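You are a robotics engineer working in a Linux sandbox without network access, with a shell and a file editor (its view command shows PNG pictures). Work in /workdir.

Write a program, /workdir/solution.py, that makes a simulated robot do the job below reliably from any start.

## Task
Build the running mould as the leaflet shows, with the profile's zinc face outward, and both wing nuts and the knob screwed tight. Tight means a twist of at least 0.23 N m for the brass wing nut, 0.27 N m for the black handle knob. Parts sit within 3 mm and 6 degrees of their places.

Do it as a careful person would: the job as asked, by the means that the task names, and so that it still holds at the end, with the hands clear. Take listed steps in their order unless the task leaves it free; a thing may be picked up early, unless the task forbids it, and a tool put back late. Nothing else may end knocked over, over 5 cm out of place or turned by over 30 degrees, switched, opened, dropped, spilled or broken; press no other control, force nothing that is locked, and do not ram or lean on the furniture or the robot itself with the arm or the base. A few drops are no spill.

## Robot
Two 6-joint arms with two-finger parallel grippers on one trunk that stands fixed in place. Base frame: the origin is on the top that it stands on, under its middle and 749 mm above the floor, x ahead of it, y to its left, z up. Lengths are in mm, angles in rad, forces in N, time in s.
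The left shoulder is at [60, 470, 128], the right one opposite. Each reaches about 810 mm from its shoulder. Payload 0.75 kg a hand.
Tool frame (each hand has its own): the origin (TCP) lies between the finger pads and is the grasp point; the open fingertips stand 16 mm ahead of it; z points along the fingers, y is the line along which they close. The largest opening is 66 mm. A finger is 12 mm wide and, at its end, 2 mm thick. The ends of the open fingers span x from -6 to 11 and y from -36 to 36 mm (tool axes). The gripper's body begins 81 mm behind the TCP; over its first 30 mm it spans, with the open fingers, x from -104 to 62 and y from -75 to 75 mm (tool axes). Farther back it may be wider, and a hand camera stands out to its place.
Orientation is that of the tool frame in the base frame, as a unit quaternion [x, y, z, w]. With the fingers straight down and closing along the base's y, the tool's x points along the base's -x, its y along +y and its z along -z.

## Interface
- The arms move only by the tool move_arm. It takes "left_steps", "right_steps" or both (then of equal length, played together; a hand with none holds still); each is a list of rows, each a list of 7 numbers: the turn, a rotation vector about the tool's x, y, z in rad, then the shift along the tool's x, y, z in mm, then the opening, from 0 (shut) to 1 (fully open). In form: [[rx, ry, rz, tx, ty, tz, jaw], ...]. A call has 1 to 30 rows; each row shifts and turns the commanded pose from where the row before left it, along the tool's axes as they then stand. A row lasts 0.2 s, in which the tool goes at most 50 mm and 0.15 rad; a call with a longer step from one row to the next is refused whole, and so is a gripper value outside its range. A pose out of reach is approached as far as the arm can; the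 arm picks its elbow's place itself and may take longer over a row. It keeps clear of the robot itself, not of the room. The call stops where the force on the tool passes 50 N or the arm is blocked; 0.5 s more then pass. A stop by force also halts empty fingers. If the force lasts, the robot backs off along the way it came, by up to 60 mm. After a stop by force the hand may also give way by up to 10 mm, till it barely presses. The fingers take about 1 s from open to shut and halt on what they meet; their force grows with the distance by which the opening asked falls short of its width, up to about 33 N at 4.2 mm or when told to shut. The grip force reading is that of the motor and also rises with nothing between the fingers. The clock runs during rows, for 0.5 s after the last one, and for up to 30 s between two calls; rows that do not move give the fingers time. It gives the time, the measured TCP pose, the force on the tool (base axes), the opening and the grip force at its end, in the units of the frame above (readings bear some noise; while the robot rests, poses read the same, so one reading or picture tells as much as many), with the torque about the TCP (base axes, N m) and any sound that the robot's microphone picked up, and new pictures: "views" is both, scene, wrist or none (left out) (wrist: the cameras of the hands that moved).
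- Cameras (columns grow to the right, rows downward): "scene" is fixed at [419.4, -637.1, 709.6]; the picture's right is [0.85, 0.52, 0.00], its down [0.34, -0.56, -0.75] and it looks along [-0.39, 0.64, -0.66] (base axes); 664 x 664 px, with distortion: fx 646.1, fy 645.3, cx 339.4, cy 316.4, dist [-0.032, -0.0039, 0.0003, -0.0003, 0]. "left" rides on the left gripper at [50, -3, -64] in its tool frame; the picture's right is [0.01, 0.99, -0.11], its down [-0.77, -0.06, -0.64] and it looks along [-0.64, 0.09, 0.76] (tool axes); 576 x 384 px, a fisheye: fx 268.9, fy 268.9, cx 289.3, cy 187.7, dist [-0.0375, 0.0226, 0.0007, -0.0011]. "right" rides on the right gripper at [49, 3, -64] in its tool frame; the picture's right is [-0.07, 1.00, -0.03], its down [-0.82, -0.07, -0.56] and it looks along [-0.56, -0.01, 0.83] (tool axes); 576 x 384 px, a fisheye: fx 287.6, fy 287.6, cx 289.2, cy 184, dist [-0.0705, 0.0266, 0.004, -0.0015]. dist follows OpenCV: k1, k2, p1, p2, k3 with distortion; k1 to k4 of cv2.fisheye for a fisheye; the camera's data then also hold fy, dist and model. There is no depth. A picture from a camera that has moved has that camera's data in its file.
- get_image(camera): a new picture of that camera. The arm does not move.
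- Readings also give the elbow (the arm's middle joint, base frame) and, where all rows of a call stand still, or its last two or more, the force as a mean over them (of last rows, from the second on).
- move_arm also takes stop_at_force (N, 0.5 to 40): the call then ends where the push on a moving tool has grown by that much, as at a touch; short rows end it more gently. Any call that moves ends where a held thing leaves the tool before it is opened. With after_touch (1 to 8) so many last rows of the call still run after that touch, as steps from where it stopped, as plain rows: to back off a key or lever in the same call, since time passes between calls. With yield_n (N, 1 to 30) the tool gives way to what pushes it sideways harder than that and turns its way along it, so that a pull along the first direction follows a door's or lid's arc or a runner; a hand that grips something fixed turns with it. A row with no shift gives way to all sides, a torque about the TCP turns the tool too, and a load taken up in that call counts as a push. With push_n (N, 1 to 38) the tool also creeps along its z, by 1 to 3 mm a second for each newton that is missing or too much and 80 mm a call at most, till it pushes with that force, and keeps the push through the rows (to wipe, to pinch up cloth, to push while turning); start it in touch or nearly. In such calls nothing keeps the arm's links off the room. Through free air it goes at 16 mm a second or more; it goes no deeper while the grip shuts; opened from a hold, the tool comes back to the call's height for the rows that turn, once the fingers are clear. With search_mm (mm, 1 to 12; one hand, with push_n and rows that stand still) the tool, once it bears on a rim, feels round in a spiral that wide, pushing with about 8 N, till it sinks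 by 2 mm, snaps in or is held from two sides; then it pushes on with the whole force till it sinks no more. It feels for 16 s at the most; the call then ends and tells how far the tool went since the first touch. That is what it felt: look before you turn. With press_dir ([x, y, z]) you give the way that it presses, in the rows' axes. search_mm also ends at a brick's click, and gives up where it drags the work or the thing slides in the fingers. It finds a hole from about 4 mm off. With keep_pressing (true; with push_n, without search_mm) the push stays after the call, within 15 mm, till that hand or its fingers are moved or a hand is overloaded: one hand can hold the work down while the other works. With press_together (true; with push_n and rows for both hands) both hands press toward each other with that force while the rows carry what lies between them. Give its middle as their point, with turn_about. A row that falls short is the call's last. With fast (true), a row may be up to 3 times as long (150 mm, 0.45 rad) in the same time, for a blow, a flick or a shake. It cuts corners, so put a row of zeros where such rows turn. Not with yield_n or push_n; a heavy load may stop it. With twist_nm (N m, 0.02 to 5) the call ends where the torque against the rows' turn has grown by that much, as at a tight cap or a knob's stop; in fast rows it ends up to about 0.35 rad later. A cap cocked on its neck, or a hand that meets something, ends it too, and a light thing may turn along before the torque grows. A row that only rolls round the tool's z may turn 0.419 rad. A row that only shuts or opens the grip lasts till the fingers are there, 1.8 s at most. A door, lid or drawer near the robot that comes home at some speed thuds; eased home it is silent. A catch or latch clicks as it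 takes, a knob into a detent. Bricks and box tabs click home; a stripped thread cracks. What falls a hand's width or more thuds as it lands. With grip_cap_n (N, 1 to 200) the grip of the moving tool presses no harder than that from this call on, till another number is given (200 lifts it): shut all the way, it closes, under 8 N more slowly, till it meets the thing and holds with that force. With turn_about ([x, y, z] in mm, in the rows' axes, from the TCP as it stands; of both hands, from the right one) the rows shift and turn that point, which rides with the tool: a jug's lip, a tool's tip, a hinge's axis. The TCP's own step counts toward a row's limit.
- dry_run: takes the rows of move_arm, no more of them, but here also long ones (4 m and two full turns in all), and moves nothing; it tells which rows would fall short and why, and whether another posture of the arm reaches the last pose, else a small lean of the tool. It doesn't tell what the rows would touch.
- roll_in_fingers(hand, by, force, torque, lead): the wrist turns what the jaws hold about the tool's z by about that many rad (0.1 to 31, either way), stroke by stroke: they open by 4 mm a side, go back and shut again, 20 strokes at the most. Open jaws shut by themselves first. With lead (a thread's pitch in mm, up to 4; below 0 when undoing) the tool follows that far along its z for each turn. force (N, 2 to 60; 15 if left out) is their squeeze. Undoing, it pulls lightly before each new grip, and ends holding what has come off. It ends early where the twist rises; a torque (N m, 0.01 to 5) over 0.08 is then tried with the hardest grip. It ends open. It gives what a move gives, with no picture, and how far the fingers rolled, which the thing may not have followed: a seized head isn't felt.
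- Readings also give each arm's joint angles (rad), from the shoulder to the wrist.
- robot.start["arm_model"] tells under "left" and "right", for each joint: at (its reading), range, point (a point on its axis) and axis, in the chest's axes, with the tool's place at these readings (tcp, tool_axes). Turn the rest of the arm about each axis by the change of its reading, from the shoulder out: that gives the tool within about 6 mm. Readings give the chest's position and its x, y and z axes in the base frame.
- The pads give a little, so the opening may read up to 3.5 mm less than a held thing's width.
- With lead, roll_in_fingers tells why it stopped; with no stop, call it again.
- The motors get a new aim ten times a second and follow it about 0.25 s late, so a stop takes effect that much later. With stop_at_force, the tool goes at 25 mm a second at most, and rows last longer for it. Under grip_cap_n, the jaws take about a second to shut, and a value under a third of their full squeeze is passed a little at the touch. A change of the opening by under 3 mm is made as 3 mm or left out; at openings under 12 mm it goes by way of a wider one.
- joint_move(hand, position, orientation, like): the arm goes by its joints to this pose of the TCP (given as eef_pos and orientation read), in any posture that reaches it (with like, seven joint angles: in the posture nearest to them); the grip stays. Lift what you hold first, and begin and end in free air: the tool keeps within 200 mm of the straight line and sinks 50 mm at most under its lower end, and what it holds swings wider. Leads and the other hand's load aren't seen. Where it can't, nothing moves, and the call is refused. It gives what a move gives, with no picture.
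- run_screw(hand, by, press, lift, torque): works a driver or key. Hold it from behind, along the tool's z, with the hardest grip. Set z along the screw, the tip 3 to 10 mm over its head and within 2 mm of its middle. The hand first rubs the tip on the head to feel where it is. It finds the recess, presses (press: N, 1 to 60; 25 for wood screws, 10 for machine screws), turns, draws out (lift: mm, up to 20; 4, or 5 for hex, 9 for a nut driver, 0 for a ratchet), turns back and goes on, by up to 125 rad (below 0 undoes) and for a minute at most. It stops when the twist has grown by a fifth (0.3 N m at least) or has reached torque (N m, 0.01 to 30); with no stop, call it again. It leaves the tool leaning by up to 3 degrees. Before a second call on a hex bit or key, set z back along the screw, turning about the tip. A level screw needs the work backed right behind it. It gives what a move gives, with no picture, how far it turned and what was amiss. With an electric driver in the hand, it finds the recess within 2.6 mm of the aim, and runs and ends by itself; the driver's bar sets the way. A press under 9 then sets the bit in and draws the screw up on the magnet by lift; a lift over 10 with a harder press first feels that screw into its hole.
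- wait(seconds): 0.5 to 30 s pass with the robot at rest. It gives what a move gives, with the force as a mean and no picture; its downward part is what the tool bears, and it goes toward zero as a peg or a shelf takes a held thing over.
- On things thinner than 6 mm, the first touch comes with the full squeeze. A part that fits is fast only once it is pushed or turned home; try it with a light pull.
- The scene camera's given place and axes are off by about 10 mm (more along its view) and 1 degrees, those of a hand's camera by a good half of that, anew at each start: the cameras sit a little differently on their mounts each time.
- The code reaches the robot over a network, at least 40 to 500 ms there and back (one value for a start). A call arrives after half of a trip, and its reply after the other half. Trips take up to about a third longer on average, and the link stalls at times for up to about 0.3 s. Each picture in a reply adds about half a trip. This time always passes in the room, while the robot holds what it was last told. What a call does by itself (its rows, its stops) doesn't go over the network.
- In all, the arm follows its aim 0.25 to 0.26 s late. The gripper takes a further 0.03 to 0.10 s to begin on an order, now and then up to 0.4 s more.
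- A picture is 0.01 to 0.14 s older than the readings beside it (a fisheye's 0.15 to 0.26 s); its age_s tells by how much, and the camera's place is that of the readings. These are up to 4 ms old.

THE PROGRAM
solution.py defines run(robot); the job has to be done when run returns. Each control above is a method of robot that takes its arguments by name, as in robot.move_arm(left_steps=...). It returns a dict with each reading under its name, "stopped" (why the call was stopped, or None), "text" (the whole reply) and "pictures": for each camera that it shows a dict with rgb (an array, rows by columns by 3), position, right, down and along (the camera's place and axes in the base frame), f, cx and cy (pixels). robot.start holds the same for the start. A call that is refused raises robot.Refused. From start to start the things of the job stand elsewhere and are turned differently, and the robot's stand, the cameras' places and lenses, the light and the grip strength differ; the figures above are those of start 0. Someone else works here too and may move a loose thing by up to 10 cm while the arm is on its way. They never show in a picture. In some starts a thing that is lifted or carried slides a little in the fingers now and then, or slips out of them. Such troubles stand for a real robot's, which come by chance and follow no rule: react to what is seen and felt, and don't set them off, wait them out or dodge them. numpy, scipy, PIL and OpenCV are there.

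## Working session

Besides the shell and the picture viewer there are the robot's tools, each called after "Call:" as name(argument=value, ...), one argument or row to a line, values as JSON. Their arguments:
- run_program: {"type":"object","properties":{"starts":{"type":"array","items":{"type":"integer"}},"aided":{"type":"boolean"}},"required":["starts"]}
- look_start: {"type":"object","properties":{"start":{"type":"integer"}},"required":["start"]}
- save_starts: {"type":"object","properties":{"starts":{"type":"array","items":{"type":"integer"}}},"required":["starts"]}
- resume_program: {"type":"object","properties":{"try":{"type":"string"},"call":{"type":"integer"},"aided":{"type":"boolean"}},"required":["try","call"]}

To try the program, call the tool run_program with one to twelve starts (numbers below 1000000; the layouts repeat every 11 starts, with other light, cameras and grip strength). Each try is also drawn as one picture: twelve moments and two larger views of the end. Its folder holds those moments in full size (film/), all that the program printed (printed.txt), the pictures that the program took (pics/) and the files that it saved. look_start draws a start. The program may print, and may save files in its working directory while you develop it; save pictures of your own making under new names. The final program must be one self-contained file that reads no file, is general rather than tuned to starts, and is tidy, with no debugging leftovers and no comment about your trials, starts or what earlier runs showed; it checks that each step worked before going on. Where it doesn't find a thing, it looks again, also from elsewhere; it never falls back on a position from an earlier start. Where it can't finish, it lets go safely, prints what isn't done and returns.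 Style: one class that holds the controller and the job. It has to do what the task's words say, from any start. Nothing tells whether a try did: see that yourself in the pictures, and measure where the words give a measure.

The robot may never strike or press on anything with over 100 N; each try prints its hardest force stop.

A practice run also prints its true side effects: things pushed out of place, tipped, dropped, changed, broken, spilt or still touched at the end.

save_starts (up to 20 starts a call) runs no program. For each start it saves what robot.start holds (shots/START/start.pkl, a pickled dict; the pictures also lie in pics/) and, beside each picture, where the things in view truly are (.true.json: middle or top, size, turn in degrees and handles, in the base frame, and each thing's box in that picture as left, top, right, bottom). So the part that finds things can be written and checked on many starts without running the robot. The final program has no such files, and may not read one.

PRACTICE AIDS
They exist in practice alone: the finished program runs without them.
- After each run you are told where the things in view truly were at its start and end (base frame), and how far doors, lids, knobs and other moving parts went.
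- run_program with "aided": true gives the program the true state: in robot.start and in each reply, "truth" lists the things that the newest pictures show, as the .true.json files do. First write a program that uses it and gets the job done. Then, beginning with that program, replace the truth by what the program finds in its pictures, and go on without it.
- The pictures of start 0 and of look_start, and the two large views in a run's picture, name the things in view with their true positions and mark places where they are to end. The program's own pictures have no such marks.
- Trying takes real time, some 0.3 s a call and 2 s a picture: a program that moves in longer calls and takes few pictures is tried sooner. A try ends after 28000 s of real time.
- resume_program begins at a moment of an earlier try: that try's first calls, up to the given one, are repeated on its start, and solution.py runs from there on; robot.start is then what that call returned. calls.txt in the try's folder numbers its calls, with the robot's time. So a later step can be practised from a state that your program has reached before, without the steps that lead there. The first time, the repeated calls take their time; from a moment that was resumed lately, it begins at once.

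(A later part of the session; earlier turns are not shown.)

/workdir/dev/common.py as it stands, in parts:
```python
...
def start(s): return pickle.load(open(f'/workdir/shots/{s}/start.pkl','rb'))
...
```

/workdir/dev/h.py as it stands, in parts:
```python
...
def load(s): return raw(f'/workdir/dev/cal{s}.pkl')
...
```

```bash
cd /workdir && cat src/03_edges.py; cat dev/dbg.py dev/log.py dev/r1.py dev/r2.py
```

```text
# ---------------------------------------------------------------- edges in pictures


def fingers(tool, gap):
    return [Record(solid=solid, pose=tool @ at(y=side * gap / 2)) for side, solid in FINGERS.items()]


def open_field(lens, mount, gap):
    """Mask of the pixels that show neither the dark rim of the lens nor the hand's own fingers."""
    mask = np.ones(lens["rgb"].shape[:2], np.uint8)
    rows, columns = np.indices(mask.shape)
    radius = np.hypot(columns - lens["cx"], rows - lens["cy"]).astype(int)
    lit = np.bincount(radius.ravel(), blur(lens["rgb"], 1).max(2).ravel() > 16) / np.bincount(radius.ravel()).clip(1)
    mask[radius > np.flatnonzero(lit > 0.3).max(initial=0) - 4] = 0
    mix = np.linspace(0, 1, 9)[:, None, None, None]
    for finger in fingers(inv(mount), gap):
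        for piece in finger.solid.pieces:
            points = carry(finger.pose, (mix * piece[:, None] + (1 - mix) * piece).reshape(-1, 3))
            points = points[points[:, 2] > 0.25 * norm(points, axis=1)]
            cv2.fillConvexPoly(mask, cv2.convexHull(project(lens, points).round().astype(np.int32)), 0)
    return cv2.erode(mask, np.ones((7, 7)), borderValue=0)


def slopes(image):
    return [cv2.Scharr(image, -1, 1 - k, k) / 32 for k in (0, 1)]


def doubled(x, y):
    """A direction with its angle doubled, so that opposite directions count alike."""
    return np.stack([x * x - y * y, 2 * x * y], -1)


def prepare(view):
    """Adds to a view its colour slopes, the slope that mere grain gives, and a map of the edges' directions."""
    view.mask = open_field(view.lens, view.arm.mount, view.gap)
    view.tone = blur(view.lens["rgb"].astype(np.float32), 0.8)
    gain = cv2.dilate(view.mask, np.ones((3, 3))) / (blur(view.tone.mean(2), 8) + 20)
    view.slope = [slope * gain[..., None] for slope in slopes(view.tone)]
    energy = (np.dstack(view.slope)**2).sum(2)
    view.grain = 1.5 * np.median(energy[view.mask > 0])**0.5 + 0.004
    view.edges = doubled(*view.slope).sum(2) / (blur(energy, 1.5) + view.grain**2)[..., None]


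def outline(view, part, screens):
    """The part's edge points that a view shows past the screens: places, pixels and normals in the picture."""
    solid, eye = part.solid, view.T[:3, 3]
    facing = (solid.normals * (carry(inv(part.pose), eye) - solid.points)[:, None]).sum(2) > 0
    index = np.flatnonzero(np.where(solid.rounded, facing[:, 0] != facing[:, 1], facing.any(1)))
    points = carry(part.pose, solid.points[index])
    pixels = pixels_of(view, points)
    along = pixels_of(view, points + 0.1 * solid.tangents[index] @ part.pose[:3, :3].T) - pixels
    depth = norm(points - eye, axis=1)
    length = 10 * norm(along, axis=1) * depth / view.lens["f"]
    seen = (sample(view.mask, pixels[None])[0] > 0) & (length > 0.25)
    ahead = unit(points[seen] - eye) @ (view.balls[:, :3] - eye).T
    inside = norm(view.balls[:, :3] - eye, axis=1)**2 - ahead**2 < view.balls[:, 3]**2
    seen[seen] = ~(inside & (ahead > 0) & (ahead < depth[seen, None])).any(1)
    for screen in [part] + [thing for thing in screens + view.screens if thing is not part]:
        back = inv(screen.pose)
        seen[seen] = ~blocked(screen.solid, carry(back, points[seen]), carry(back, eye), -0.05 if screen is part else 0.3)
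        if not seen.any():
            break
    points, pixels, across = points[seen], pixels[seen], unit(along[seen])[:, ::-1] * (1, -1)
    rates = np.stack([10 * ((pixels_of(view, points + 0.1 * axis) - pixels) * across).sum(1) for axis in np.eye(3)], 1)
    return Record(view=view, index=index[seen], points=points, pixels=pixels, across=across, rates=rates,
                  length=length[seen].clip(0, 1))


def outlines(views, parts, screens):
    found = [outline(view, part, screens) for view in views for part in parts]
    return [edges for edges in found if len(edges.points) > 2]


def nearest_edges(edges, reach):
    """Offset (pixels) of the likeliest edge within reach of each point, and how distinct it is (0 to 1)."""
    view, across = edges.view, edges.across
    if view.slope is None:
        return np.zeros(len(across)), np.full(len(across), 0.7)
    offsets = np.arange(-np.ceil(reach) - 0.5, np.ceil(reach) + 0.6, 0.5)
    spots = edges.pixels[:, None] + offsets[:, None] * across[:, None]
    along = (across[:, ::-1] * (1, -1))[:, None]
    profile = norm(sum(sample(view.slope[k], spots + shift * along) * across[:, k, None, None]
                       for shift in (-1.5, 0, 1.5) for k in (0, 1)), axis=2) / 3
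    left, top, right = profile[:, :-2], profile[:, 1:-1], profile[:, 2:]
    distinct = top**2 / (top**2 + view.grain**2) * ((top > left) & (top >= right))
    best = (distinct * top**0.3 * np.exp(-(offsets[1:-1] / reach)**2)).argmax(1)
    left, top, right, distinct = (a[np.arange(len(best)), best] for a in (left, top, right, distinct))
    peak = 0.25 * (right - left) / np.maximum(2 * top - left - right, 1e-9)
    return offsets[best + 1] + peak.clip(-0.25, 0.25), distinct


def body_rates(edges, pivot):
    """Pixels by which each edge point moves along its normal as its part shifts and turns in a frame."""
    rates = edges.rates @ pivot[:3, :3]
    return np.hstack([rates, np.cross(carry(inv(pivot), edges.points), rates)])


def moved(pivot, step):
    return pivot @ nudge(np.eye(4), step) @ inv(pivot)


def mounted(part, seat, play=1.0):
    """A part of the mould, as a body to fit within its play about a seat."""
    pivot = at(*seat[:3, 3], yaw_of(part.pose))
    return Record(parts=[part], pivot=pivot, step=differ(inv(pivot) @ part.pose, at()), loose=np.full(6, 0.7),
                  spread=play * np.array([0.6, 0.6, 0.4, 0.004, 0.004, 0.1 if part.name == "nut" else 0.007]))


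def agreement(found, pivot, moves, smear):
    """For each move of the outlines: how well the edges agree that fix them along the pivot's x, y and z (to 1)."""
    total, weight = np.zeros((len(moves), 3)), np.full(3, 1e-9)
    for edges in found:
        points = edges.points.astype(np.float32) @ moves[:, :3, :3].transpose(0, 2, 1) + moves[:, None, :3, 3]
        field = blur(edges.view.edges, smear) if smear else edges.view.edges
        response = (sample(field, pixels_of(edges.view, points)) * doubled(*edges.across.T)).sum(2)
        share = (edges.rates @ pivot[:3, :3])**2 * edges.length[:, None]
        total, weight = total + response @ share, weight + share.sum(0)
    return total / weight


def support(views, parts, screens):
    """How well the pictures bear out the parts' poses: about 0 if they aren't there, and up to 1 if they are."""
    found = outlines(views, parts, screens)
    agree = agreement(found, parts[0].pose, np.eye(4, dtype=np.float32)[None], 0)[0]
    return (agree.min() + agree.mean()) / 2 * min(1, sum(len(edges.points) for edges in found) / 25)


def hunt(views, body, screens, smears=(3, 1.5, 1)):
    """Moves a body, within its spread, to where a random search finds its edges best borne out."""
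    found = outlines(views, body.parts, screens)
    best, scatter = np.zeros(6), np.diag(body.spread)
    for smear in smears:
        steps = np.vstack([best, best + RANDOM.normal(size=(200, 6)) @ scatter])
        moves = np.array([moved(body.pivot, step) for step in steps], np.float32)
        merit = agreement(found, body.pivot, moves, smear).mean(1) - 0.002 * ((steps / body.spread)**2).sum(1)
        elite = steps[np.argsort(-merit)[:12]]
        best, scatter = elite[0], 0.6 * np.linalg.cholesky(np.cov(elite.T) + 0.02 * scatter.T @ scatter).T
    body.step = best
    for part in body.parts:
        part.pose = moved(body.pivot, best) @ part.pose


def fit(views, bodies, screens, reaches=(4, 3, 2, 2), resize=False):
    """Fits the bodies' edges to the views. Returns the covariance of their steps, and the factor on their size."""
    spread = np.r_[np.ravel([body.spread for body in bodies]), np.ravel([view.doubt for view in views]),
                   0.03 if resize else 1e-9]
    total = np.r_[np.ravel([body.step for body in bodies]), np.zeros(6 * len(views) + 1)]
    views = [Record(**vars(view), slots=6 * (len(bodies) + k) + np.arange(6)) for k, view in enumerate(views)]
    for reach in reaches:
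        system = np.column_stack([np.diag(spread**-2), -total * spread**-2])
        for b, body in enumerate(bodies):
            for edges in outlines(views, body.parts, screens):
                miss, distinct = nearest_edges(edges, reach)
                weight = np.sqrt(distinct * edges.length / (1 + (3 * miss / reach)**2)) / 1.2
                rates = np.column_stack([body_rates(edges, body.pivot), -body_rates(edges, edges.view.T),
                                         (edges.rates * (edges.points - body.parts[0].pose[:3, 3])).sum(1)])
                add_rows(system, np.r_[6 * b:6 * b + 6, edges.view.slots, len(total) - 1], rates * weight[:, None], miss * weight)
        step = np.linalg.solve(system[:, :-1], system[:, -1])
        total += step
        for view in views:
            view.T = moved(view.T, step[view.slots]) @ view.T
        for b, body in enumerate(bodies):
            body.step = total[6 * b:6 * b + 6]
            for part in body.parts:
                part.pose = moved(body.pivot, step[6 * b:6 * b + 6]) @ part.pose
                part.solid = resized(part.solid, 1 + step[-1]) if resize else part.solid
    return inv(system[:, :-1])[:6 * len(bodies), :6 * len(bodies)], 1 + total[-1]


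def edge_plan(views, grid):
    """The directions of the edges that the views agree on at a level grid's height."""
    total, weight = np.zeros(grid.shape[:2] + (2,), np.float32), np.full(grid.shape[:2], 0.2, np.float32)
    for view in views:
        pixels = pixels_of(view, grid)
        drop = np.float32(max(view.T[2, 3] - grid[0, 0, 2], 1))
        share = sample(view.mask, pixels) * (drop / norm(grid - view.T[:3, 3].astype(np.float32), axis=2))**4
        direction = unit(doubled(*slopes(sample(view.tone, pixels))).sum(2))
        total += direction * (share * sample(norm(view.edges, axis=2), pixels))[..., None]
        weight += share
    return total / weight[..., None]


def correlate(plan, template):
    return cv2.filter2D(plan, -1, template, borderType=cv2.BORDER_CONSTANT)


def sightings(views, solid, height, foot, low, high, turns):
    """The likeliest upright poses of a solid in a rectangle of the bench, by its level edges at one height."""
    step = 1.5
    grid = level_grid(low, high, foot + height, step)
    plan = blur(edge_plan(views, grid), 0.8)
    rim = (np.abs(solid.points[:, 2] - height) < 0.7) & (np.abs(solid.tangents[:, 2]) < 0.1)
    centre = at(*(solid.points[rim, :2].min(0) + solid.points[rim, :2].max(0)) / 2)
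    half = int(norm(solid.points[rim, :2] - centre[:2, 3], axis=1).max() / step) + 2
    best, best_yaw = np.full(grid.shape[:2], -1.0), np.zeros(grid.shape[:2])
    for yaw in np.arange(90 if half > 20 else 1) * np.pi / 90:
        x, y, _ = (carry(at(yaw=yaw) @ inv(centre), solid.points[rim]) / step).round().astype(int).T + half
        template = np.zeros((2 * half + 1, 2 * half + 1, 2), np.float32)
        np.add.at(template, (y, x), -doubled(*(rot(2, yaw) @ solid.tangents[rim].T)[:2]))
        score = sum(correlate(plan[..., k], template[..., k]) for k in (0, 1))
        best, best_yaw = np.maximum(best, score), np.where(score > best, yaw, best_yaw)
    for _ in range(30):
        cell = np.unravel_index(best.argmax(), best.shape)
        yield [at(*grid[cell][:2], foot, best_yaw[cell] + turn) @ inv(centre) for turn in turns]
        best[norm(grid - grid[cell], axis=2) < 20] = -1


def leaflet_foot(views, bench):
    """Pose of the leaflet's lower edge: a strip of paper that is paler than the bench before and beside it."""
    grid = level_grid((-520, -640), (680, 640), bench, 5)
    total, weight = np.zeros(grid.shape[:2], np.float32), np.full(grid.shape[:2], 0.5, np.float32)
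    for name in {view.arm.name for view in views}:
        own = [(view, pixels_of(view, grid)) for view in views if view.arm.name == name]
        seen = np.array([sample(view.mask, pixels) > 0 for view, pixels in own])
        blue = np.log([sample(cv2.dilate(view.tone[..., 2], np.ones((3, 3))), pixels) + 5 for view, pixels in own])
        total += ((blue - np.median(blue[seen & (norm(grid - (130, 0, 0), axis=2) < 200)])).clip(0) * seen).sum(0)
        weight += seen.sum(0)
    best, spread = [], level_grid((-280, -280), (281, 281), 0, 5)
    for yaw in np.radians(np.arange(0, 360, 2)):
        x, y, _ = np.moveaxis(carry(at(yaw=-yaw), spread), 2, 0)
        strip = (0 < y) & (y < 70)
        paper, before, beside = (correlate(total / weight, (area / area.sum()).astype(np.float32)) for area in (
            strip & (abs(x) < 205), (-40 < y) & (y < 0) & (abs(x) < 205), strip & (abs(abs(x) - 245) < 25)))
        away = grid - (130, 0, 0)
        facing = (unit(away) @ rot(2, yaw)[:, 1] > 0.5) & (norm(away, axis=2) < 520)
        score = (2 * paper - before - beside) * facing
        best.append((score.max(), *grid.reshape(-1, 3)[score.argmax()], yaw))
    return at(*max(best)[1:])


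"""development hooks: logging, overlays, checkpoints.  exec'd after the sources."""
import pickle as _pk, time as _time, os as _os
from PIL import Image as _Image
np.set_printoptions(precision=2, suppress=True, linewidth=200)
DEG=np.array([1,1,1,57.3,57.3,57.3])
def draw(v,parts,k=2,show=None):
    im=cv2.resize((255*(v.lens['rgb']/255)**.7*(.7+.3*v.mask[...,None])).astype(np.uint8),None,fx=k,fy=k,interpolation=cv2.INTER_CUBIC)
    for e in outlines([v],show or parts,parts):
        for p in ((e.pixels+.5)*k-.5).round().astype(int): im[p[1],p[0]]=(0,255,255)
    return im
def slim(v): return Record(**{k:x for k,x in vars(v).items() if k not in('tone','slope','edges','mask')})
class Spy:
    def __init__(s,r,n=0): s.r=r;s.n=n;s.Refused=r.Refused;s.start=r.start;s.truth=None
    def __getattr__(s,k):
        def f(**a):
            s.n+=1
            try: r=getattr(s.r,k)(**a)
            except s.Refused as e: print('   refused',s.n,k,str(e)[:200],file=open('log.txt','a'));raise
            s.truth=r.get('truth',s.truth)
            if r.get('stopped') and 'as much as was asked' not in r['stopped']: print('   !',s.n,k,r['stopped'][:200],file=open('log.txt','a'))
            extra=[l for l in r['text'].split('\n') if not l.startswith(('t:','left','right','chest','stopped','truth'))]
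            if extra and k not in('get_image','dry_run'): print('   ?',s.n,k,' | '.join(extra)[:300],file=open('log.txt','a'))
            return r
        return f
def hook(name,after):
    f=getattr(MouldBuilder,name)
    def g(self,*a,**k):
        r=f(self,*a,**k);after(self,r,*a,**k);return r
    setattr(MouldBuilder,name,g)
def xyzt(T): return np.r_[T[:3,3],np.degrees(yaw_of(T))].round(1)
def ckpt(m,tag):
    d=dict(m.__dict__,robot=None,views=None);_pk.dump((d,m.robot.n),open(f'ck_{m.robot.n}.pkl','wb'));m.note('== checkpoint',tag,'t',m.reply['t'],'cpu %.0f'%_time.process_time())
def restore(robot,f):
    d,n=_pk.load(open(f,'rb'));m=MouldBuilder.__new__(MouldBuilder);m.__dict__=d;m.robot=Spy(robot,n) if robot else None
    m.__dict__.setdefault('held_off',{})
    for p in m.parts: p.kind=KINDS[p.name];p.solid=resized(SHAPES[p.name],m.scale)
    return m
"""logging hooks for dev runs"""
def _fmt(x):
    if isinstance(x,np.ndarray): return '['+' '.join('%.1f'%v for v in x.ravel())+']'
    return '%.2f'%x if isinstance(x,float) else str(x)
def _note(m,*a): print(' ',getattr(m.robot,'n',0),*map(_fmt,a),file=open('log.txt','a'))
MouldBuilder.note=_note
def _snap(m,views,tag,show=None):
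    n=getattr(m.robot,'n',0)
    _pk.dump((dict(m.__dict__,robot=None,views=None,reply={k:x for k,x in m.reply.items() if k!='pictures'}),[slim(v) for v in views]),open(f'v_{n}_{tag}.pkl','wb'))
_follow=MouldBuilder.follow
def _f(m,views,body,*a,**k):
    p=body.parts[0].pose
    if len(views)<3: _snap(m,views,body.parts[0].name)
    r=_follow(m,views,body,*a,**k)
    if len(views)<3: m.note('follow',body.parts[0].name,len(views),float(r),body.step*DEG)
    return r
MouldBuilder.follow=_f
hook('find',lambda m,r,p,*a:m.note('find',p.name,r,xyzt(p.pose)))
hook('calibrate',lambda m,r,V:m.note('bench',m.bench))
hook('take_stock',lambda m,r,V:m.note('scale',float(m.scale)))
hook('choose_site',lambda m,r:m.note('site',xyzt(r)))
hook('take',lambda m,r,pl:m.note('take',pl.part.name,r,pl.arm.name,'tilt',np.degrees(np.arccos(-pl.grasp[2,2])),pl.cost))
hook('post_watcher',lambda m,r,arm,k:m.note('watcher',r,(m.tool(m.other(arm))@m.other(arm).mount)[:3,3]-carry(arm.held.pose,k).mean(0)))
hook('set_up',lambda m,r:ckpt(m,'set_up'))
hook('lay_slipper',lambda m,r:ckpt(m,'slipper'))
hook('insert',lambda m,r,st,pl:ckpt(m,'inserted '+st.name))
hook('mount',lambda m,r,st:ckpt(m,st.name))
hook('drag',lambda m,r,pl:m.note('drag',r,xyzt(pl.seat),xyzt(pl.part.pose),pl.grasp[:3,3]))
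_screw=MouldBuilder.screw
def _s(m,*a): ckpt(m,'before screw');return _screw(m,*a)
MouldBuilder.screw=_s
def run(robot):
    m=MouldBuilder(Spy(robot))
    try:
        m.set_up();m.lay_slipper()
        for st in STEPS: m.mount(st)
        for a in m.arms: m.park(a)
    except Exception:
        import traceback;t=traceback.format_exc();print(t.splitlines()[-1]);open('err.txt','w').write(t)
def run(robot):
    m=restore(robot,'/workdir/runs/024_start1/ck_670.pkl')
    try:
        p=max(m.named('nut'),key=lambda p:p.pose[2,3]);m.screw(STEPS[5],p);print(m.offsets(STEPS[5],p));m.mould.append(p)
        m.mount(STEPS[6]);m.mount(STEPS[7])
    except Exception:
        import traceback;t=traceback.format_exc();print(t.splitlines()[-1]);open('err.txt','w').write(t)
```

```bash
cd /workdir && cat src/04_calib.py; ls runs | tail -12; ls runs/025_start1 | head -50; grep -n "tight\|stroke\|!\|screwing\|seated\|released" runs/025_start1/log.txt | cut -c1-170 | tail -75
```

```text
# ---------------------------------------------------------------- calibration on the bench's grain

# Postures of the right arm, mirrored for the left, that show its half of the bench and exercise every joint.
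SURVEY = np.array([(0.99, 0.02, 1.54, -0.16, 1.74, -2.26), (1.11, -0.23, 1.88, -0.43, 1.78, -0.58),
                   (2.3, 0.05, 1.7, -0.95, 1.82, -0.89), (2.37, -0.16, 1.99, -0.44, 2.04, -1.14),
                   (2.39, -0.69, 2.19, -0.33, 1.19, 2.31), (1.44, -0.16, 1.78, 0.42, 2.0, 1.25),
                   (1.31, 0.45, 0.89, 0.56, 1.89, 1.82), (1.12, -0.04, 1.7, 0.59, 1.42, 2.57),
                   (0.83, -0.7, 2.2, 0.85, 1.47, 2.2), (0.93, -0.58, 1.92, 0.28, 1.49, 0.51)])
# Spread of an arm's errors: joint zeros, give under weight, the camera's seat, the shoulder's seat.
ERROR_SPREAD = np.array([[0.015] * 3 + [0.04] * 3, [0.002] * 6, [5] * 3 + [0.006] * 3, [3] * 3 + [0.005, 0.005, 1e-6]])


def grain_marks(view):
    """Distinct marks in a view of the bench: where they seem to lie, their looks, and the rays to them."""
    corner = view.T[:2, 3] - 420
    grid = level_grid(corner, corner + 840, 0, 1)
    pixels = pixels_of(view, grid)
    grain = sample(blur(np.log(view.lens["rgb"].mean(2, dtype=np.float32) + 8), 0.7), pixels)
    grain -= blur(grain, 10)
    usable = cv2.erode(sample(view.mask, pixels) * (np.abs(grain) < 0.4), np.ones((13, 13)))
    usable[view.T[2, 3] < 0.4 * norm(grid - view.T[:3, 3], axis=2)] = 0
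    picture = np.clip(128 + 500 * grain, 0, 255).astype(np.uint8)
    marks, looks = cv2.SIFT_create(contrastThreshold=0.02).detectAndCompute(picture, usable)
    best = sorted((i for i, mark in enumerate(marks) if mark.size < 14), key=lambda i: -marks[i].response)[:700]
    places = np.array([(*(marks[i].pt + corner - 0.25), 0) for i in best]).reshape(-1, 3)
    return Record(places=places, looks=looks[best] if best else None, rays=unit(carry(inv(view.T), places)),
                  angles=np.radians([marks[i].angle for i in best]))


def shared_marks(a, b):
    """The rays of two views to the marks that both show, or None."""
    if min(len(a.places), len(b.places)) < 10:
        return None
    pairs = [(x.queryIdx, x.trainIdx) for x, y in cv2.BFMatcher().knnMatch(a.looks, b.looks, 2)
             if x.distance < 0.8 * y.distance]
    i, j = np.array(pairs, int).reshape(-1, 2).T
    likely = (norm(a.places[i] - b.places[j], axis=1) < 110) & (np.abs(wrap(a.angles[i] - b.angles[j])) < 0.4)
    i, j = i[likely], j[likely]
    if len(i) < 8:
        return None
    agree = cv2.findHomography(a.places[i, :2], b.places[j, :2], cv2.RANSAC, 2)[1].ravel() > 0
    return (a.rays[i[agree][:80]], b.rays[j[agree][:80]]) if agree.sum() >= 8 else None


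def landing(view, rays, bench):
    """Where rays meet the bench, how that changes with the camera's pose, and a pixel's size there."""
    rays = rays @ view.T[:3, :3].T
    length = (bench - view.T[2, 3]) / rays[:, 2]
    lever = rays * length[:, None]
    shift = np.dstack([np.tile(np.eye(2), (len(rays), 1, 1)), -rays[:, :2] / rays[:, 2:]])
    size = length / view.lens["f"] / np.abs(rays[:, 2])**0.5
    return view.T[:2, 3] + lever[:, :2], np.dstack([shift, np.cross(lever[:, None], shift)]), size


def joint_readings(arm, lens):
    return inverse(inv(arm.shoulder) @ camera_pose(lens) @ inv(arm.bracket))


def true_joints(errors, q, load=0.0):
    return q + errors[0] + errors[1] * weight_torque(q, load)


def true_camera(arm, errors, q):
    """The camera's pose at the joint readings q, and how it changes with each of the arm's errors."""
    base = nudge(arm.shoulder, errors[3])
    tool, points, axes = skeleton(true_joints(errors, q))
    camera = tool @ nudge(arm.bracket, errors[2])
    joints = np.hstack([np.cross(axes, camera[:3, 3] - points), axes]).T
    shoulder = np.eye(6)
    shoulder[:3, 3:] = np.cross(np.eye(3), camera[:3, 3]).T
    return base @ camera, np.hstack([joints, joints * weight_torque(q), np.kron(np.eye(2), tool[:3, :3]), shoulder])


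def add_rows(system, columns, rates, misses):
    """Adds weighted rows, rates @ step = misses, to the normal equations in system."""
    system[np.ix_(columns, np.r_[columns, -1])] += rates.T @ np.column_stack([rates, misses])


def adjust(arms, views):
    """Finds the arms' errors and the views' poses; returns the bench's height and the marks that lie on it."""
    grain = [grain_marks(view) for view in views]
    links = [(i, j, rays) for i in range(len(views)) for j in range(i) if (rays := shared_marks(grain[i], grain[j]))]
    count, bench = 6 * len(views) + 24 * len(arms) + 1, 0.0
    slots = {arm.name: 6 * len(views) + 24 * k + np.arange(24) for k, arm in enumerate(arms)}
    for doubt in (60, 30, 15, 8, 4, 2, 1, 0.6, 0.5, 0.5, 0.5):
        system, marks = np.zeros((count, count + 1)), [np.zeros((0, 2))]
        for i, j, rays in links:
            (p, one, a), (q, two, b) = landing(views[i], rays[0], bench), landing(views[j], rays[1], bench)
            size = np.hypot(a, b)
            one[:, :, 2] -= (p - q) * ((a / size)**2 / (views[i].T[2, 3] - bench))[:, None]
            two[:, :, 2] += (p - q) * ((b / size)**2 / (views[j].T[2, 3] - bench))[:, None]
            off = norm(p - q, axis=1) / size
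            weight = 1 / (1 + (off / (2 * doubt))**2) / max(0.35, doubt / 2) / size
            rates = np.dstack([one, -two, (two - one)[:, :, 2]]) * weight[:, None, None]
            add_rows(system, np.r_[6 * i:6 * i + 6, 6 * j:6 * j + 6, count - 1], rates.reshape(-1, 13),
                     ((q - p) * weight[:, None]).ravel())
            if np.median(off) < 1:
                marks.append(p[off < 1])
        for k, view in enumerate(views):
            camera, rates = true_camera(view.arm, view.arm.errors, joint_readings(view.arm, view.lens))
            trust = 1 / np.repeat([0.35, 0.001], 3)
            trust /= np.sqrt(1 + (norm(differ(camera, view.T) * trust) / (7 * doubt))**4)
            add_rows(system, np.r_[6 * k:6 * k + 6, slots[view.arm.name]],
                     np.hstack([np.eye(6), -rates]) * trust[:, None], differ(camera, view.T) * trust)
        for arm in arms:
            add_rows(system, slots[arm.name], np.diag(1 / ERROR_SPREAD.ravel()), -(arm.errors / ERROR_SPREAD).ravel())
        add_rows(system, [count - 1], np.array([[0.1]]), [-0.1 * bench])
        step = np.linalg.solve(system[:, :-1], system[:, -1])
        bench += step[-1]
        for k, view in enumerate(views):
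            view.T = nudge(view.T, step[6 * k:6 * k + 6])
        for arm in arms:
            arm.errors = arm.errors + step[slots[arm.name]].reshape(4, 6)
            arm.mount, arm.base = nudge(arm.bracket, arm.errors[2]), nudge(arm.shoulder, arm.errors[3])
    return bench, np.vstack(marks)


016_start4
017_start4
018_start4
019_start4
020_start9
021_start9
022_start4
023_start1
023_start2
024_start1
024_start2
025_start1
calls.txt
ck_1009.pkl
ck_1016.pkl
ck_1182.pkl
ck_670.pkl
ck_844.pkl
ck_851.pkl
ck_963.pkl
film
film.png
log.txt
pics
printed.txt
solution.py
v_1003_knob.pkl
v_1003_slipper.pkl
v_1009_knob.pkl
v_1009_slipper.pkl
v_1016_knob.pkl
v_1016_slipper.pkl
v_1023_slipper.pkl
v_1027_slipper.pkl
v_1037_slipper.pkl
v_1041_slipper.pkl
v_1182_knob.pkl
v_1182_slipper.pkl
v_677_slipper.pkl
v_681_slipper.pkl
v_693_slipper.pkl
v_697_slipper.pkl
v_789_nut.pkl
v_789_slipper.pkl
v_796_nut.pkl
v_800_nut.pkl
v_809_nut.pkl
v_819_nut.pkl
v_819_slipper.pkl
v_825_nut.pkl
v_825_slipper.pkl
v_830_nut.pkl
v_830_slipper.pkl
v_838_nut.pkl
v_838_slipper.pkl
v_844_nut.pkl
v_844_slipper.pkl
v_851_nut.pkl
v_851_slipper.pkl
v_857_slipper.pkl
v_861_slipper.pkl
v_871_slipper.pkl
84:  851 screwing right 0.71 [70.6 0.0 15.7] 30.00
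99:  884 stroke [0.5 -1.0 -1.0] 17.90 0.12 [-1.0 -5.4 -2.4] [229.2 104.7 104.3]
100:  888 stroke [-0.9 -1.1 -1.0] 18.20 0.11 [-0.2 -7.2 -2.3] [229.2 104.8 104.3]
101:  892 stroke [0.4 0.4 -0.8] 18.20 0.12 [0.9 5.5 1.5] [229.2 104.8 104.3]
102:  896 stroke [-0.1 -0.2 -0.7] 17.50 0.15 [0.3 1.7 0.1] [229.2 104.8 104.3]
103:  900 stroke [-1.2 -0.6 -0.9] 17.90 0.14 [-0.6 -1.5 -1.9] [229.2 104.8 104.3]
104:  904 stroke [-1.2 -0.9 -0.9] 18.20 0.14 [-0.2 2.8 -0.8] [229.2 104.8 104.3]
105:  908 stroke [-0.9 -0.5 -0.9] 18.20 0.15 [0.0 5.4 -0.7] [229.2 104.9 104.3]
106:  912 stroke [-1.0 -0.6 -0.9] 17.50 0.11 [0.1 -1.2 -2.3] [229.2 104.9 104.3]
107:  916 stroke [-0.8 -0.3 -0.9] 17.90 0.10 [0.2 2.6 -0.5] [229.2 105.0 104.3]
108:  920 stroke [-2.5 -0.0 -0.7] 18.20 0.12 [-0.5 2.2 -0.3] [229.2 105.1 104.3]
109:  924 stroke [0.3 -0.5 -0.6] 17.90 0.12 [1.3 8.1 -0.3] [229.3 105.1 104.3]
110:  928 stroke [-2.2 0.0 -0.8] 18.20 0.15 [-0.2 -0.2 -0.7] [229.5 105.1 104.3]
111:  932 stroke [0.1 -0.2 0.2] 17.90 0.05 [0.1 3.2 -1.3] [229.6 105.1 104.3]
112:  936 stroke [0.4 0.0 0.3] 17.90 0.13 [0.5 1.0 -1.2] [229.6 105.1 104.3]
113:  940 stroke [-0.6 -0.2 0.8] 18.20 0.25 [-1.1 0.4 -0.1] [230.0 105.5 104.2]
114:   ! 944 move_arm stopped in row 6 (right hand): the torque grew by the amount asked; the commanded pose is now the measured one
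115:  944 stroke [0.5 1.3 0.8] 18.20 -0.08 [-1.0 0.4 -1.0] [229.7 104.9 104.2]
116:   ! 945 move_arm stopped in row 1 (right hand): the held thing left the tool; the commanded pose is now the measured one
117:  945 tight -218.03 17.50 0.12 [-0.1 2.6 -0.2] [229.7 104.9 104.2]
118:  946 tight -219.31 17.50 0.20 [0.3 -0.6 -1.7] [229.7 104.9 104.2]
119:  947 tight -211.37 17.50 0.32 [0.8 -2.5 -2.0] [229.6 104.9 104.2]
120:  948 tight -199.91 17.50 0.31 [-0.1 -3.1 -1.5] [229.6 104.9 104.2]
121:  949 tight -189.99 17.50 0.32 [0.6 -2.3 -0.4] [229.6 104.9 104.3]
122:  950 tight -176.86 17.50 0.33 [0.8 -2.1 -0.4] [229.6 104.9 104.3]
123:  951 tight -166.94 17.50 0.36 [0.5 1.3 1.3] [229.6 104.9 104.3]
126:  963 seated [-0.0 0.4 0.3]
157:  1016 released [0.5 0.4 7.5]
159:  1016 screwing left 0.54 [68.4 0.0 16.6] 20.00
174:  1050 stroke [-0.5 -1.3 -0.4] 33.40 0.19 [0.8 -3.4 1.2] [259.9 -40.8 94.0]
175:  1054 stroke [0.9 -0.5 -1.2] 33.40 0.11 [1.8 -6.5 2.1] [259.8 -40.8 94.0]
176:  1058 stroke [0.6 0.2 -0.8] 33.40 0.11 [-0.5 0.7 -1.7] [259.7 -40.7 94.0]
177:  1062 stroke [0.5 0.5 -0.8] 33.40 0.13 [0.0 1.4 -1.7] [259.5 -40.5 93.8]
178:  1066 stroke [-0.6 0.5 -0.7] 33.40 0.11 [-0.7 -1.4 0.2] [259.3 -40.4 93.8]
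179:  1070 stroke [-0.7 0.5 -0.8] 33.40 0.16 [-0.9 1.9 -3.8] [259.3 -40.4 93.8]
180:  1074 stroke [0.1 0.1 -1.2] 33.40 0.12 [3.8 -8.9 1.5] [259.3 -40.4 93.8]
181:  1078 stroke [0.1 1.6 -1.0] 33.40 0.14 [0.9 -1.5 -2.1] [259.2 -40.4 93.8]
182:  1082 stroke [-0.3 -0.2 -0.4] 32.70 0.17 [2.4 -7.4 1.1] [259.0 -40.1 93.8]
183:  1086 stroke [-0.1 0.4 -0.4] 32.70 0.16 [-2.7 2.6 -6.5] [258.8 -40.2 93.9]
184:   ! 1089 move_arm stopped in row 4 (left hand): the held thing left the tool; the commanded pose is now the measured one
185:  1090 stroke [-0.6 0.7 -0.6] 33.10 0.12 [-3.1 2.0 -2.5] [258.8 -39.9 93.9]
186:  1094 stroke [-0.7 0.9 -0.6] 33.80 0.14 [0.1 -2.1 0.7] [258.8 -39.8 93.9]
187:  1098 stroke [0.7 0.6 -0.7] 34.20 0.11 [1.7 -1.6 -0.3] [258.8 -39.8 93.9]
188:  1102 stroke [0.2 0.3 -0.4] 34.20 0.13 [1.1 -4.1 0.3] [258.9 -39.8 93.9]
189:  1106 stroke [0.8 0.6 -0.6] 34.20 0.16 [2.2 -4.3 2.3] [258.9 -39.8 93.9]
190:  1110 stroke [0.8 0.5 -0.9] 33.80 0.16 [1.8 -3.5 0.0] [258.9 -39.8 93.9]
191:  1114 stroke [-0.3 1.3 -0.6] 34.20 0.16 [-4.1 8.2 0.2] [258.9 -39.7 93.9]
192:  1118 stroke [0.2 0.1 -0.3] 34.20 0.14 [-0.4 1.1 0.1] [258.9 -39.7 93.9]
193:  1122 stroke [0.2 0.2 -0.3] 34.20 0.14 [-3.1 6.6 0.3] [258.9 -39.7 93.9]
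194:  1126 stroke [0.9 0.6 -0.2] 34.20 0.18 [-2.1 2.9 -1.1] [258.9 -39.7 93.9]
195:  1130 stroke [-0.5 -0.3 -0.2] 34.20 0.17 [-0.6 -0.7 0.4] [259.0 -39.8 93.9]
196:  1134 stroke [0.8 0.9 -0.3] 34.20 0.15 [0.6 -0.3 0.9] [259.0 -39.8 93.9]
197:  1138 stroke [0.4 -0.3 0.0] 34.60 0.11 [1.0 -3.4 0.8] [259.0 -39.8 93.9]
198:  1142 stroke [1.1 0.3 0.1] 34.60 0.18 [0.0 0.1 -0.6] [259.1 -40.0 93.9]
199:  1146 stroke [0.3 0.4 -0.2] 34.60 0.20 [0.0 -1.0 -1.0] [259.1 -40.0 93.9]
200:  1150 stroke [0.9 0.1 -0.3] 34.60 0.21 [0.7 -1.9 -0.3] [259.1 -40.1 93.9]
201:   ! 1154 move_arm stopped in row 15 (left hand): the torque grew by the amount asked; the commanded pose is now the measured one
202:  1154 stroke [0.8 1.0 -0.3] 34.60 -0.36 [1.0 2.1 -0.4] [259.1 -40.1 93.8]
203:  1155 tight 411.36 34.60 -0.35 [-0.5 1.6 -0.4] [259.1 -40.1 93.8]
204:  1156 tight 411.36 34.60 0.12 [-2.6 3.5 -0.7] [259.1 -40.1 93.8]
205:  1157 tight 416.34 34.60 0.21 [-0.9 2.6 0.3] [259.1 -40.1 93.8]
206:  1158 tight 425.49 34.60 0.20 [-0.9 1.6 -0.2] [259.1 -40.1 93.8]
207:  1159 tight 436.40 34.60 0.22 [0.3 -1.2 0.0] [259.1 -40.1 93.8]
208:  1160 tight 447.88 34.60 0.24 [-2.6 4.1 -0.9] [259.1 -40.1 93.8]
209:  1161 tight 461.50 34.60 0.24 [-1.9 2.6 -0.7] [259.1 -40.1 93.8]
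210:  1162 tight 478.22 34.60 0.20 [0.1 -2.1 1.6] [259.1 -40.1 93.8]
211:  1163 tight 493.23 34.60 0.21 [-3.5 3.8 0.4] [259.1 -40.1 93.8]
212:  1164 tight 508.38 34.60 0.16 [0.4 -3.0 0.7] [259.1 -40.1 93.8]
213:  1165 tight 516.02 34.60 0.20 [-2.9 4.4 -0.6] [259.1 -40.1 93.8]
214:  1166 tight 528.46 34.60 0.16 [-0.4 -0.6 0.6] [259.1 -40.1 93.8]
215:  1167 tight 544.58 34.60 0.17 [-2.4 4.7 -0.1] [259.1 -40.1 93.8]
216:  1168 tight 550.48 34.60 0.21 [-1.9 2.9 -0.2] [259.1 -40.0 93.8]
217:  1169 tight 568.39 34.60 0.17 [-0.6 -1.7 1.5] [259.1 -40.1 93.8]
218:  1170 tight 578.89 34.60 0.17 [-3.7 3.4 0.1] [259.2 -40.0 93.8]
221:  1182 seated [-0.5 -0.2 -0.3]
```

```bash
cd /workdir && cat runs/025_start1/printed.txt; tail -40 runs/025_start1/calls.txt | cut -c1-220; ls runs/025_start1/film; python3 - <<'E'
import pickle,json
d=pickle.load(open('shots/1/start.pkl','rb'))
print(d.keys())
print(open('shots/1/pics/'+[f for f in __import__('os').listdir('shots/1/pics') if 'scene' in f and 'true' in f][0]).read()[:3000])
E
```

```text
[[0.19 0.05 0.06]]
1143 1995.5 s move_arm
1144 1997.3 s move_arm
1145 1998.7 s move_arm
1146 2005.4 s move_arm
1147 2006.8 s move_arm
1148 2008.8 s move_arm
1149 2010.2 s move_arm
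1150 2018.4 s move_arm
1151 2019.9 s move_arm
1152 2021.8 s move_arm
1153 2023.2 s move_arm
1154 2031.5 s move_arm
1155 2032.3 s move_arm
1156 2033.2 s move_arm
1157 2034.0 s move_arm
1158 2034.8 s move_arm
1159 2035.6 s move_arm
1160 2036.4 s move_arm
1161 2037.3 s move_arm
1162 2038.1 s move_arm
1163 2038.9 s move_arm
1164 2039.7 s move_arm
1165 2040.5 s move_arm
1166 2041.4 s move_arm
1167 2042.2 s move_arm
1168 2043.0 s move_arm
1169 2043.8 s move_arm
1170 2044.7 s move_arm
1171 2045.7 s move_arm
1172 2047.1 s move_arm
1173 2048.7 s move_arm
1174 2050.9 s move_arm
1175 2052.4 s move_arm
1176 2054.0 s move_arm
1177 2056.2 s move_arm
1178 2058.0 s move_arm
1179 2059.2 s wait
1180 2059.3 s get_image
1181 2060.5 s wait
1182 2060.6 s get_image
00_0s.png
01_49s.png
02_94s.png
03_183s.png
04_317s.png
05_488s.png
06_676s.png
07_876s.png
08_1096s.png
09_1354s.png
10_1673s.png
11_2061s.png
dict_keys(['stopped', 'text', 't', 'left_eef_pos', 'left_orientation', 'left_ft_force', 'left_ft_torque', 'left_finger_gap', 'left_grip_force', 'left_joint angles', 'left_elbow', 'right_eef_pos', 'right_orientation', 'right_ft_force', 'right_ft_torque', 'right_finger_gap', 'right_grip_force', 'right_joint angles', 'right_elbow', 'chest position', 'chest axes', 'pictures', 'arm_model'])
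{"time_s": 0.0, "things": [{"name": "slotted beech slipper", "centre": [15.0, -126.0, 52.0], "size": [39.0, 213.0, 116.0], "yaw": 92.0, "tilt": 0, "foot_top_z": [-6.0, 110.0], "box": [258, 247, 347, 335]}, {"name": "notched pine stock", "centre": [-11.0, 195.0, 53.0], "size": [259.0, 31.0, 117.0], "yaw": 84.0, "tilt": 0, "foot_top_z": [-6.0, 111.0], "box": [385, 325, 488, 445]}, {"name": "zinc profile plate", "centre": [118.0, 172.0, 49.0], "size": [166.0, 5.0, 103.0], "yaw": -91.0, "tilt": 0, "foot_top_z": [-2.0, 101.0], "box": [342, 382, 408, 454]}, {"name": "red-headed locking pin", "centre": [116.0, 65.0, 34.0], "size": [17.0, 17.0, 72.0], "yaw": -92.0, "tilt": 0, "foot_top_z": [-2.0, 70.0], "box": [330, 377, 337, 391]}, {"name": "dark wooden brace", "centre": [31.0, -229.0, 0.0], "size": [208.0, 25.0, 12.0], "yaw": 169.0, "tilt": 0, "foot_top_z": [-6.0, 6.0], "box": [218, 257, 310, 311]}, {"name": "dark wooden brace", "centre": [-10.0, -311.0, 0.0], "size": [208.0, 25.0, 12.0], "yaw": -164.0, "tilt": 0, "foot_top_z": [-6.0, 6.0], "box": [221, 217, 284, 288]}, {"name": "brass wing nut", "centre": [188.0, -3.0, 3.0], "size": [31.0, 15.0, 18.0], "yaw": 103.0, "tilt": 0, "foot_top_z": [-6.0, 12.0]}, {"name": "brass wing nut", "centre": [236.0, 223.0, 3.0], "size": [31.0, 15.0, 18.0], "yaw": 90.0, "tilt": 0, "foot_top_z": [-6.0, 12.0], "box": [341, 478, 355, 493]}, {"name": "black handle knob", "centre": [183.0, 315.0, 21.0], "size": [37.0, 37.0, 53.0], "yaw": 42.0, "tilt": 0, "foot_top_z": [-6.0, 47.0], "box": [396, 483, 417, 509]}, {"name": "slotted wooden block", "centre": [118.0, 157.0, 6.0], "size": [223.0, 43.0, 23.0], "yaw": 89.0, "tilt": 0, "foot_top_z": [-6.0, 17.0], "box": [319, 380, 419, 472]}]}
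```

View /workdir/runs/025_start1/film.png

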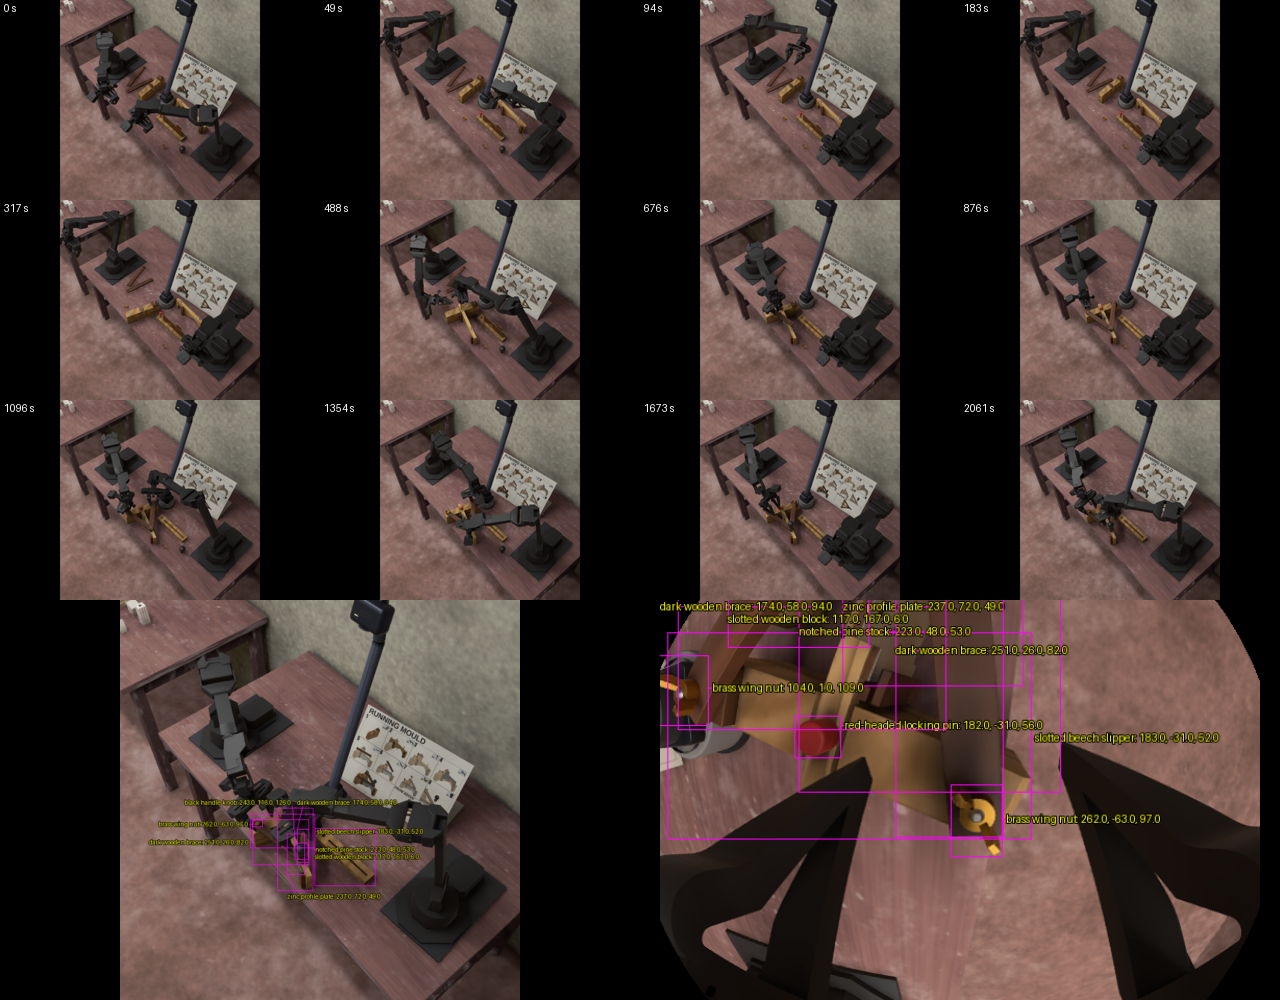

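```bash
cd /workdir/runs && for d in 007_start* 023_start* 024_start* 025_start*; do echo $d $(find $d -type f -printf '%TT\n' | sort | cut -c1-8 | sed -n '1p;$p'); done; nproc; free -m; df -h /workdir | tail -1; du -sh /workdir/runs; ls -la --time-style=full-iso 025_start1/ck_* 024_start1/ck_* | awk '{print $5,$7,$9}'; grep checkpoint 024_start1/log.txt 025_start1/log.txt
```

```text
007_start0 00:00:00 21:45:20
007_start1 00:00:00 21:45:08
007_start10 00:00:00 21:44:57
007_start2 00:00:00 21:44:55
007_start3 00:00:00 21:45:22
007_start4 00:00:00 21:45:14
007_start5 00:00:00 21:44:52
007_start6 00:00:00 21:44:56
007_start7 00:00:00 21:45:06
007_start8 00:00:00 21:45:12
007_start9 00:00:00 21:45:26
023_start1 00:00:00 00:40:14
023_start2 00:00:00 00:40:20
024_start1 00:00:00 00:55:41
024_start2 00:00:00 00:49:11
025_start1 00:00:00 01:34:42
2
               total        used        free      shared  buff/cache   available
Mem:            3984         270        3771          13         132        3713
Swap:              0           0           0
/dev/vda        252G  4.3G   77G   6% /
2.4G	/workdir/runs
2189156 00:46:23.339744187 024_start1/ck_216.pkl
2631556 00:47:45.430246603 024_start1/ck_293.pkl
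2631943 00:47:51.513271892 024_start1/ck_300.pkl
2631536 00:49:05.213880648 024_start1/ck_363.pkl
2631955 00:49:11.638520524 024_start1/ck_370.pkl
2631530 00:50:33.806063944 024_start1/ck_450.pkl
2631958 00:50:42.133369911 024_start1/ck_457.pkl
2631700 00:51:49.669929376 024_start1/ck_526.pkl
2631836 00:51:55.627017677 024_start1/ck_533.pkl
2631964 00:53:17.529931639 024_start1/ck_617.pkl
2631961 00:53:23.743538723 024_start1/ck_624.pkl
2631841 00:54:11.665287926 024_start1/ck_663.pkl
2631846 00:54:18.478237482 024_start1/ck_670.pkl
2094855 00:44:10.973962222 024_start1/ck_92.pkl
2844106 01:22:38.636068169 025_start1/ck_1009.pkl
2844536 01:22:44.949360189 025_start1/ck_1016.pkl
2844667 01:34:42.652151975 025_start1/ck_1182.pkl
2846069 01:05:59.995348916 025_start1/ck_670.pkl
2844436 01:13:04.817335720 025_start1/ck_844.pkl
2844774 01:13:11.918063281 025_start1/ck_851.pkl
2844787 01:21:50.881357909 025_start1/ck_963.pkl
024_start1/log.txt:  92 == checkpoint set_up t 140.50 cpu 46
024_start1/log.txt:  216 == checkpoint slipper t 311.50 cpu 80
024_start1/log.txt:  293 == checkpoint inserted stock t 410.20 cpu 85
024_start1/log.txt:  300 == checkpoint stock t 419.10 cpu 85
024_start1/log.txt:  363 == checkpoint inserted pin t 506.10 cpu 90
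024_start1/log.txt:  370 == checkpoint pin t 515.00 cpu 91
024_start1/log.txt:  450 == checkpoint inserted profile plate t 615.90 cpu 97
024_start1/log.txt:  457 == checkpoint profile plate t 625.00 cpu 100
024_start1/log.txt:  526 == checkpoint inserted low brace t 721.10 cpu 105
024_start1/log.txt:  533 == checkpoint low brace t 730.00 cpu 106
024_start1/log.txt:  617 == checkpoint inserted high brace t 834.10 cpu 112
024_start1/log.txt:  624 == checkpoint high brace t 843.00 cpu 112
024_start1/log.txt:  663 == checkpoint inserted low wing nut t 905.50 cpu 116
024_start1/log.txt:  670 == checkpoint before screw t 914.50 cpu 117
025_start1/log.txt:  670 == checkpoint before screw t 914.50 cpu 1
025_start1/log.txt:  844 == checkpoint inserted high wing nut t 1295.70 cpu 10
025_start1/log.txt:  851 == checkpoint before screw t 1305.10 cpu 11
025_start1/log.txt:  963 == checkpoint high wing nut t 1595.80 cpu 14
025_start1/log.txt:  1009 == checkpoint inserted knob t 1659.30 cpu 18
025_start1/log.txt:  1016 == checkpoint before screw t 1668.10 cpu 19
025_start1/log.txt:  1182 == checkpoint knob t 2060.50 cpu 22
```

```bash
cd /workdir && cat dev/sub.py dev/h.py dev/det.py dev/v.py dev/z.py
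```

```text
def sub(path,*pairs):
    path='/workdir/src/'+path+'.py' if '/' not in path else path
    s=open(path).read()
    for a,b in zip(pairs[::2],pairs[1::2]):
        assert s.count(a)==1,(s.count(a),a)
        s=s.replace(a,b)
    open(path,'w').write(s)
def cut(path,a,b,new):
    s=open('/workdir/src/'+path+'.py').read();i=s.index(a);j=s.index(b) if b else len(s);open('/workdir/src/'+path+'.py','w').write(s[:i]+new+s[j:])
import glob,pickle,time,os,sys
exec(compile(''.join(open(f).read() for f in sorted(glob.glob('/workdir/src/*.py'))),'/workdir/dev/all.py','exec'))
open('/workdir/dev/all.py','w').write(''.join(open(f).read() for f in sorted(glob.glob('/workdir/src/*.py'))))
from common import tile
from lay import things
from PIL import Image
def raw(f):
    d,V=pickle.load(open(f,'rb'));m=MouldBuilder.__new__(MouldBuilder);m.__dict__=d;return m,V
def load(s): return raw(f'/workdir/dev/cal{s}.pkl')
def truth(s):
    out=[]
    for t in things(s):
        k=[k for k in list(SHAPES)+['leaflet'] if t['name'].endswith(k)][0];out.append((k,at(*t['centre'][:2],t['foot_top_z'][0],np.radians(t['yaw'])),t['size']))
    sc=[z[0]/268 for k,p,z in out if k=='stock'][0]
    return [(k,p@at(-92.5*sc,7*sc) if k=='stock' else p) for k,p,z in out],sc
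exec(open('/workdir/dev/dbg.py').read())
MouldBuilder.note=lambda m,*a:None
def snap(run,n):
    f=sorted(glob.glob(f'/workdir/runs/{run}/v_{n}_*.pkl'),key=os.path.getmtime)[0];m,V=raw(f)
    for v in V: prepare(v)
    for p in m.parts: p.kind=KINDS[p.name];p.solid=resized(SHAPES[p.name],m.scale)
    return m,V,f.split('_')[-1][:-4]
from h import *
def ready(s):
    m,V=load(s);m.bench_edges=ConvexHull(m.marks).equations
    for v in V: v.gap=66;v.balls=MAST_BALLS;v.screens=list(m.fixtures);v.doubt=np.repeat([.1,.0003],3);prepare(v);v.arm.lens=v.lens;v.arm.field=None
    m.fixtures.append(Record(solid=LEAFLET,pose=leaflet_foot(V,m.bench)@LEAFLET_LEAN));return m,V
if __name__=='__main__':
  hook('follow',lambda m,r,V,b:print('%.2f'%r,end=' '));hook('find',lambda m,r,p,*a:print(p.name+('' if r else ' LOST'),end='; '));MouldBuilder.relocate=lambda m,p:0
  for s in map(int,sys.argv[1:]):
    m,V=ready(s);T,sc=truth(s);t=time.time();hook('gauge',lambda m,r,V:setattr(m,'g',m.scale));m.take_stock(V)
    print('\n#',s,'%.0fs scale %.3f %.3f %.3f'%(time.time()-t,m.g,m.scale,sc),' '.join('%s %.0f/%.0f'%(p.name,*min((norm(p.pose[:2,3]-q[:2,3]),min(abs(np.degrees(wrap(yaw_of(p.pose)-yaw_of(q)+a))) for a in (HALF_TURNS if p.name in('brace','nut','block') else [0]))*(p.name not in('pin','knob'))) for k,q in T if k==p.name)) for p in m.parts))
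    pickle.dump((m.__dict__,0),open(f'found{s}.pkl','wb'))
from h import *
ims=[]
for n in sys.argv[2:]:
    m,V,name=snap(sys.argv[1],n)
    ims+=[draw(v,m.parts,1.25) for v in V]
tile(ims,2,'a.png')
from h import *
ims=[]
for n in sys.argv[3:]:
    m,V,name=snap(sys.argv[1],n)
    P=[a.held for a in m.arms if a.held] or [p for p in m.parts if p.name==sys.argv[2]][:1]
    for a in m.arms:
        if a.held: m.follow(V,m.gripped(a))
    for v in V:
        c=pixels_of(v,P[0].pose[:3,3][None])[0];k=5
        im=np.pad(draw(v,m.parts,k),((175,175),(175,175),(0,0)));x,y=((c+.5)*k).astype(int).clip(0,(576*k,384*k));ims.append(im[y:y+350,x:x+350])
tile(ims,4,'a.png')
```

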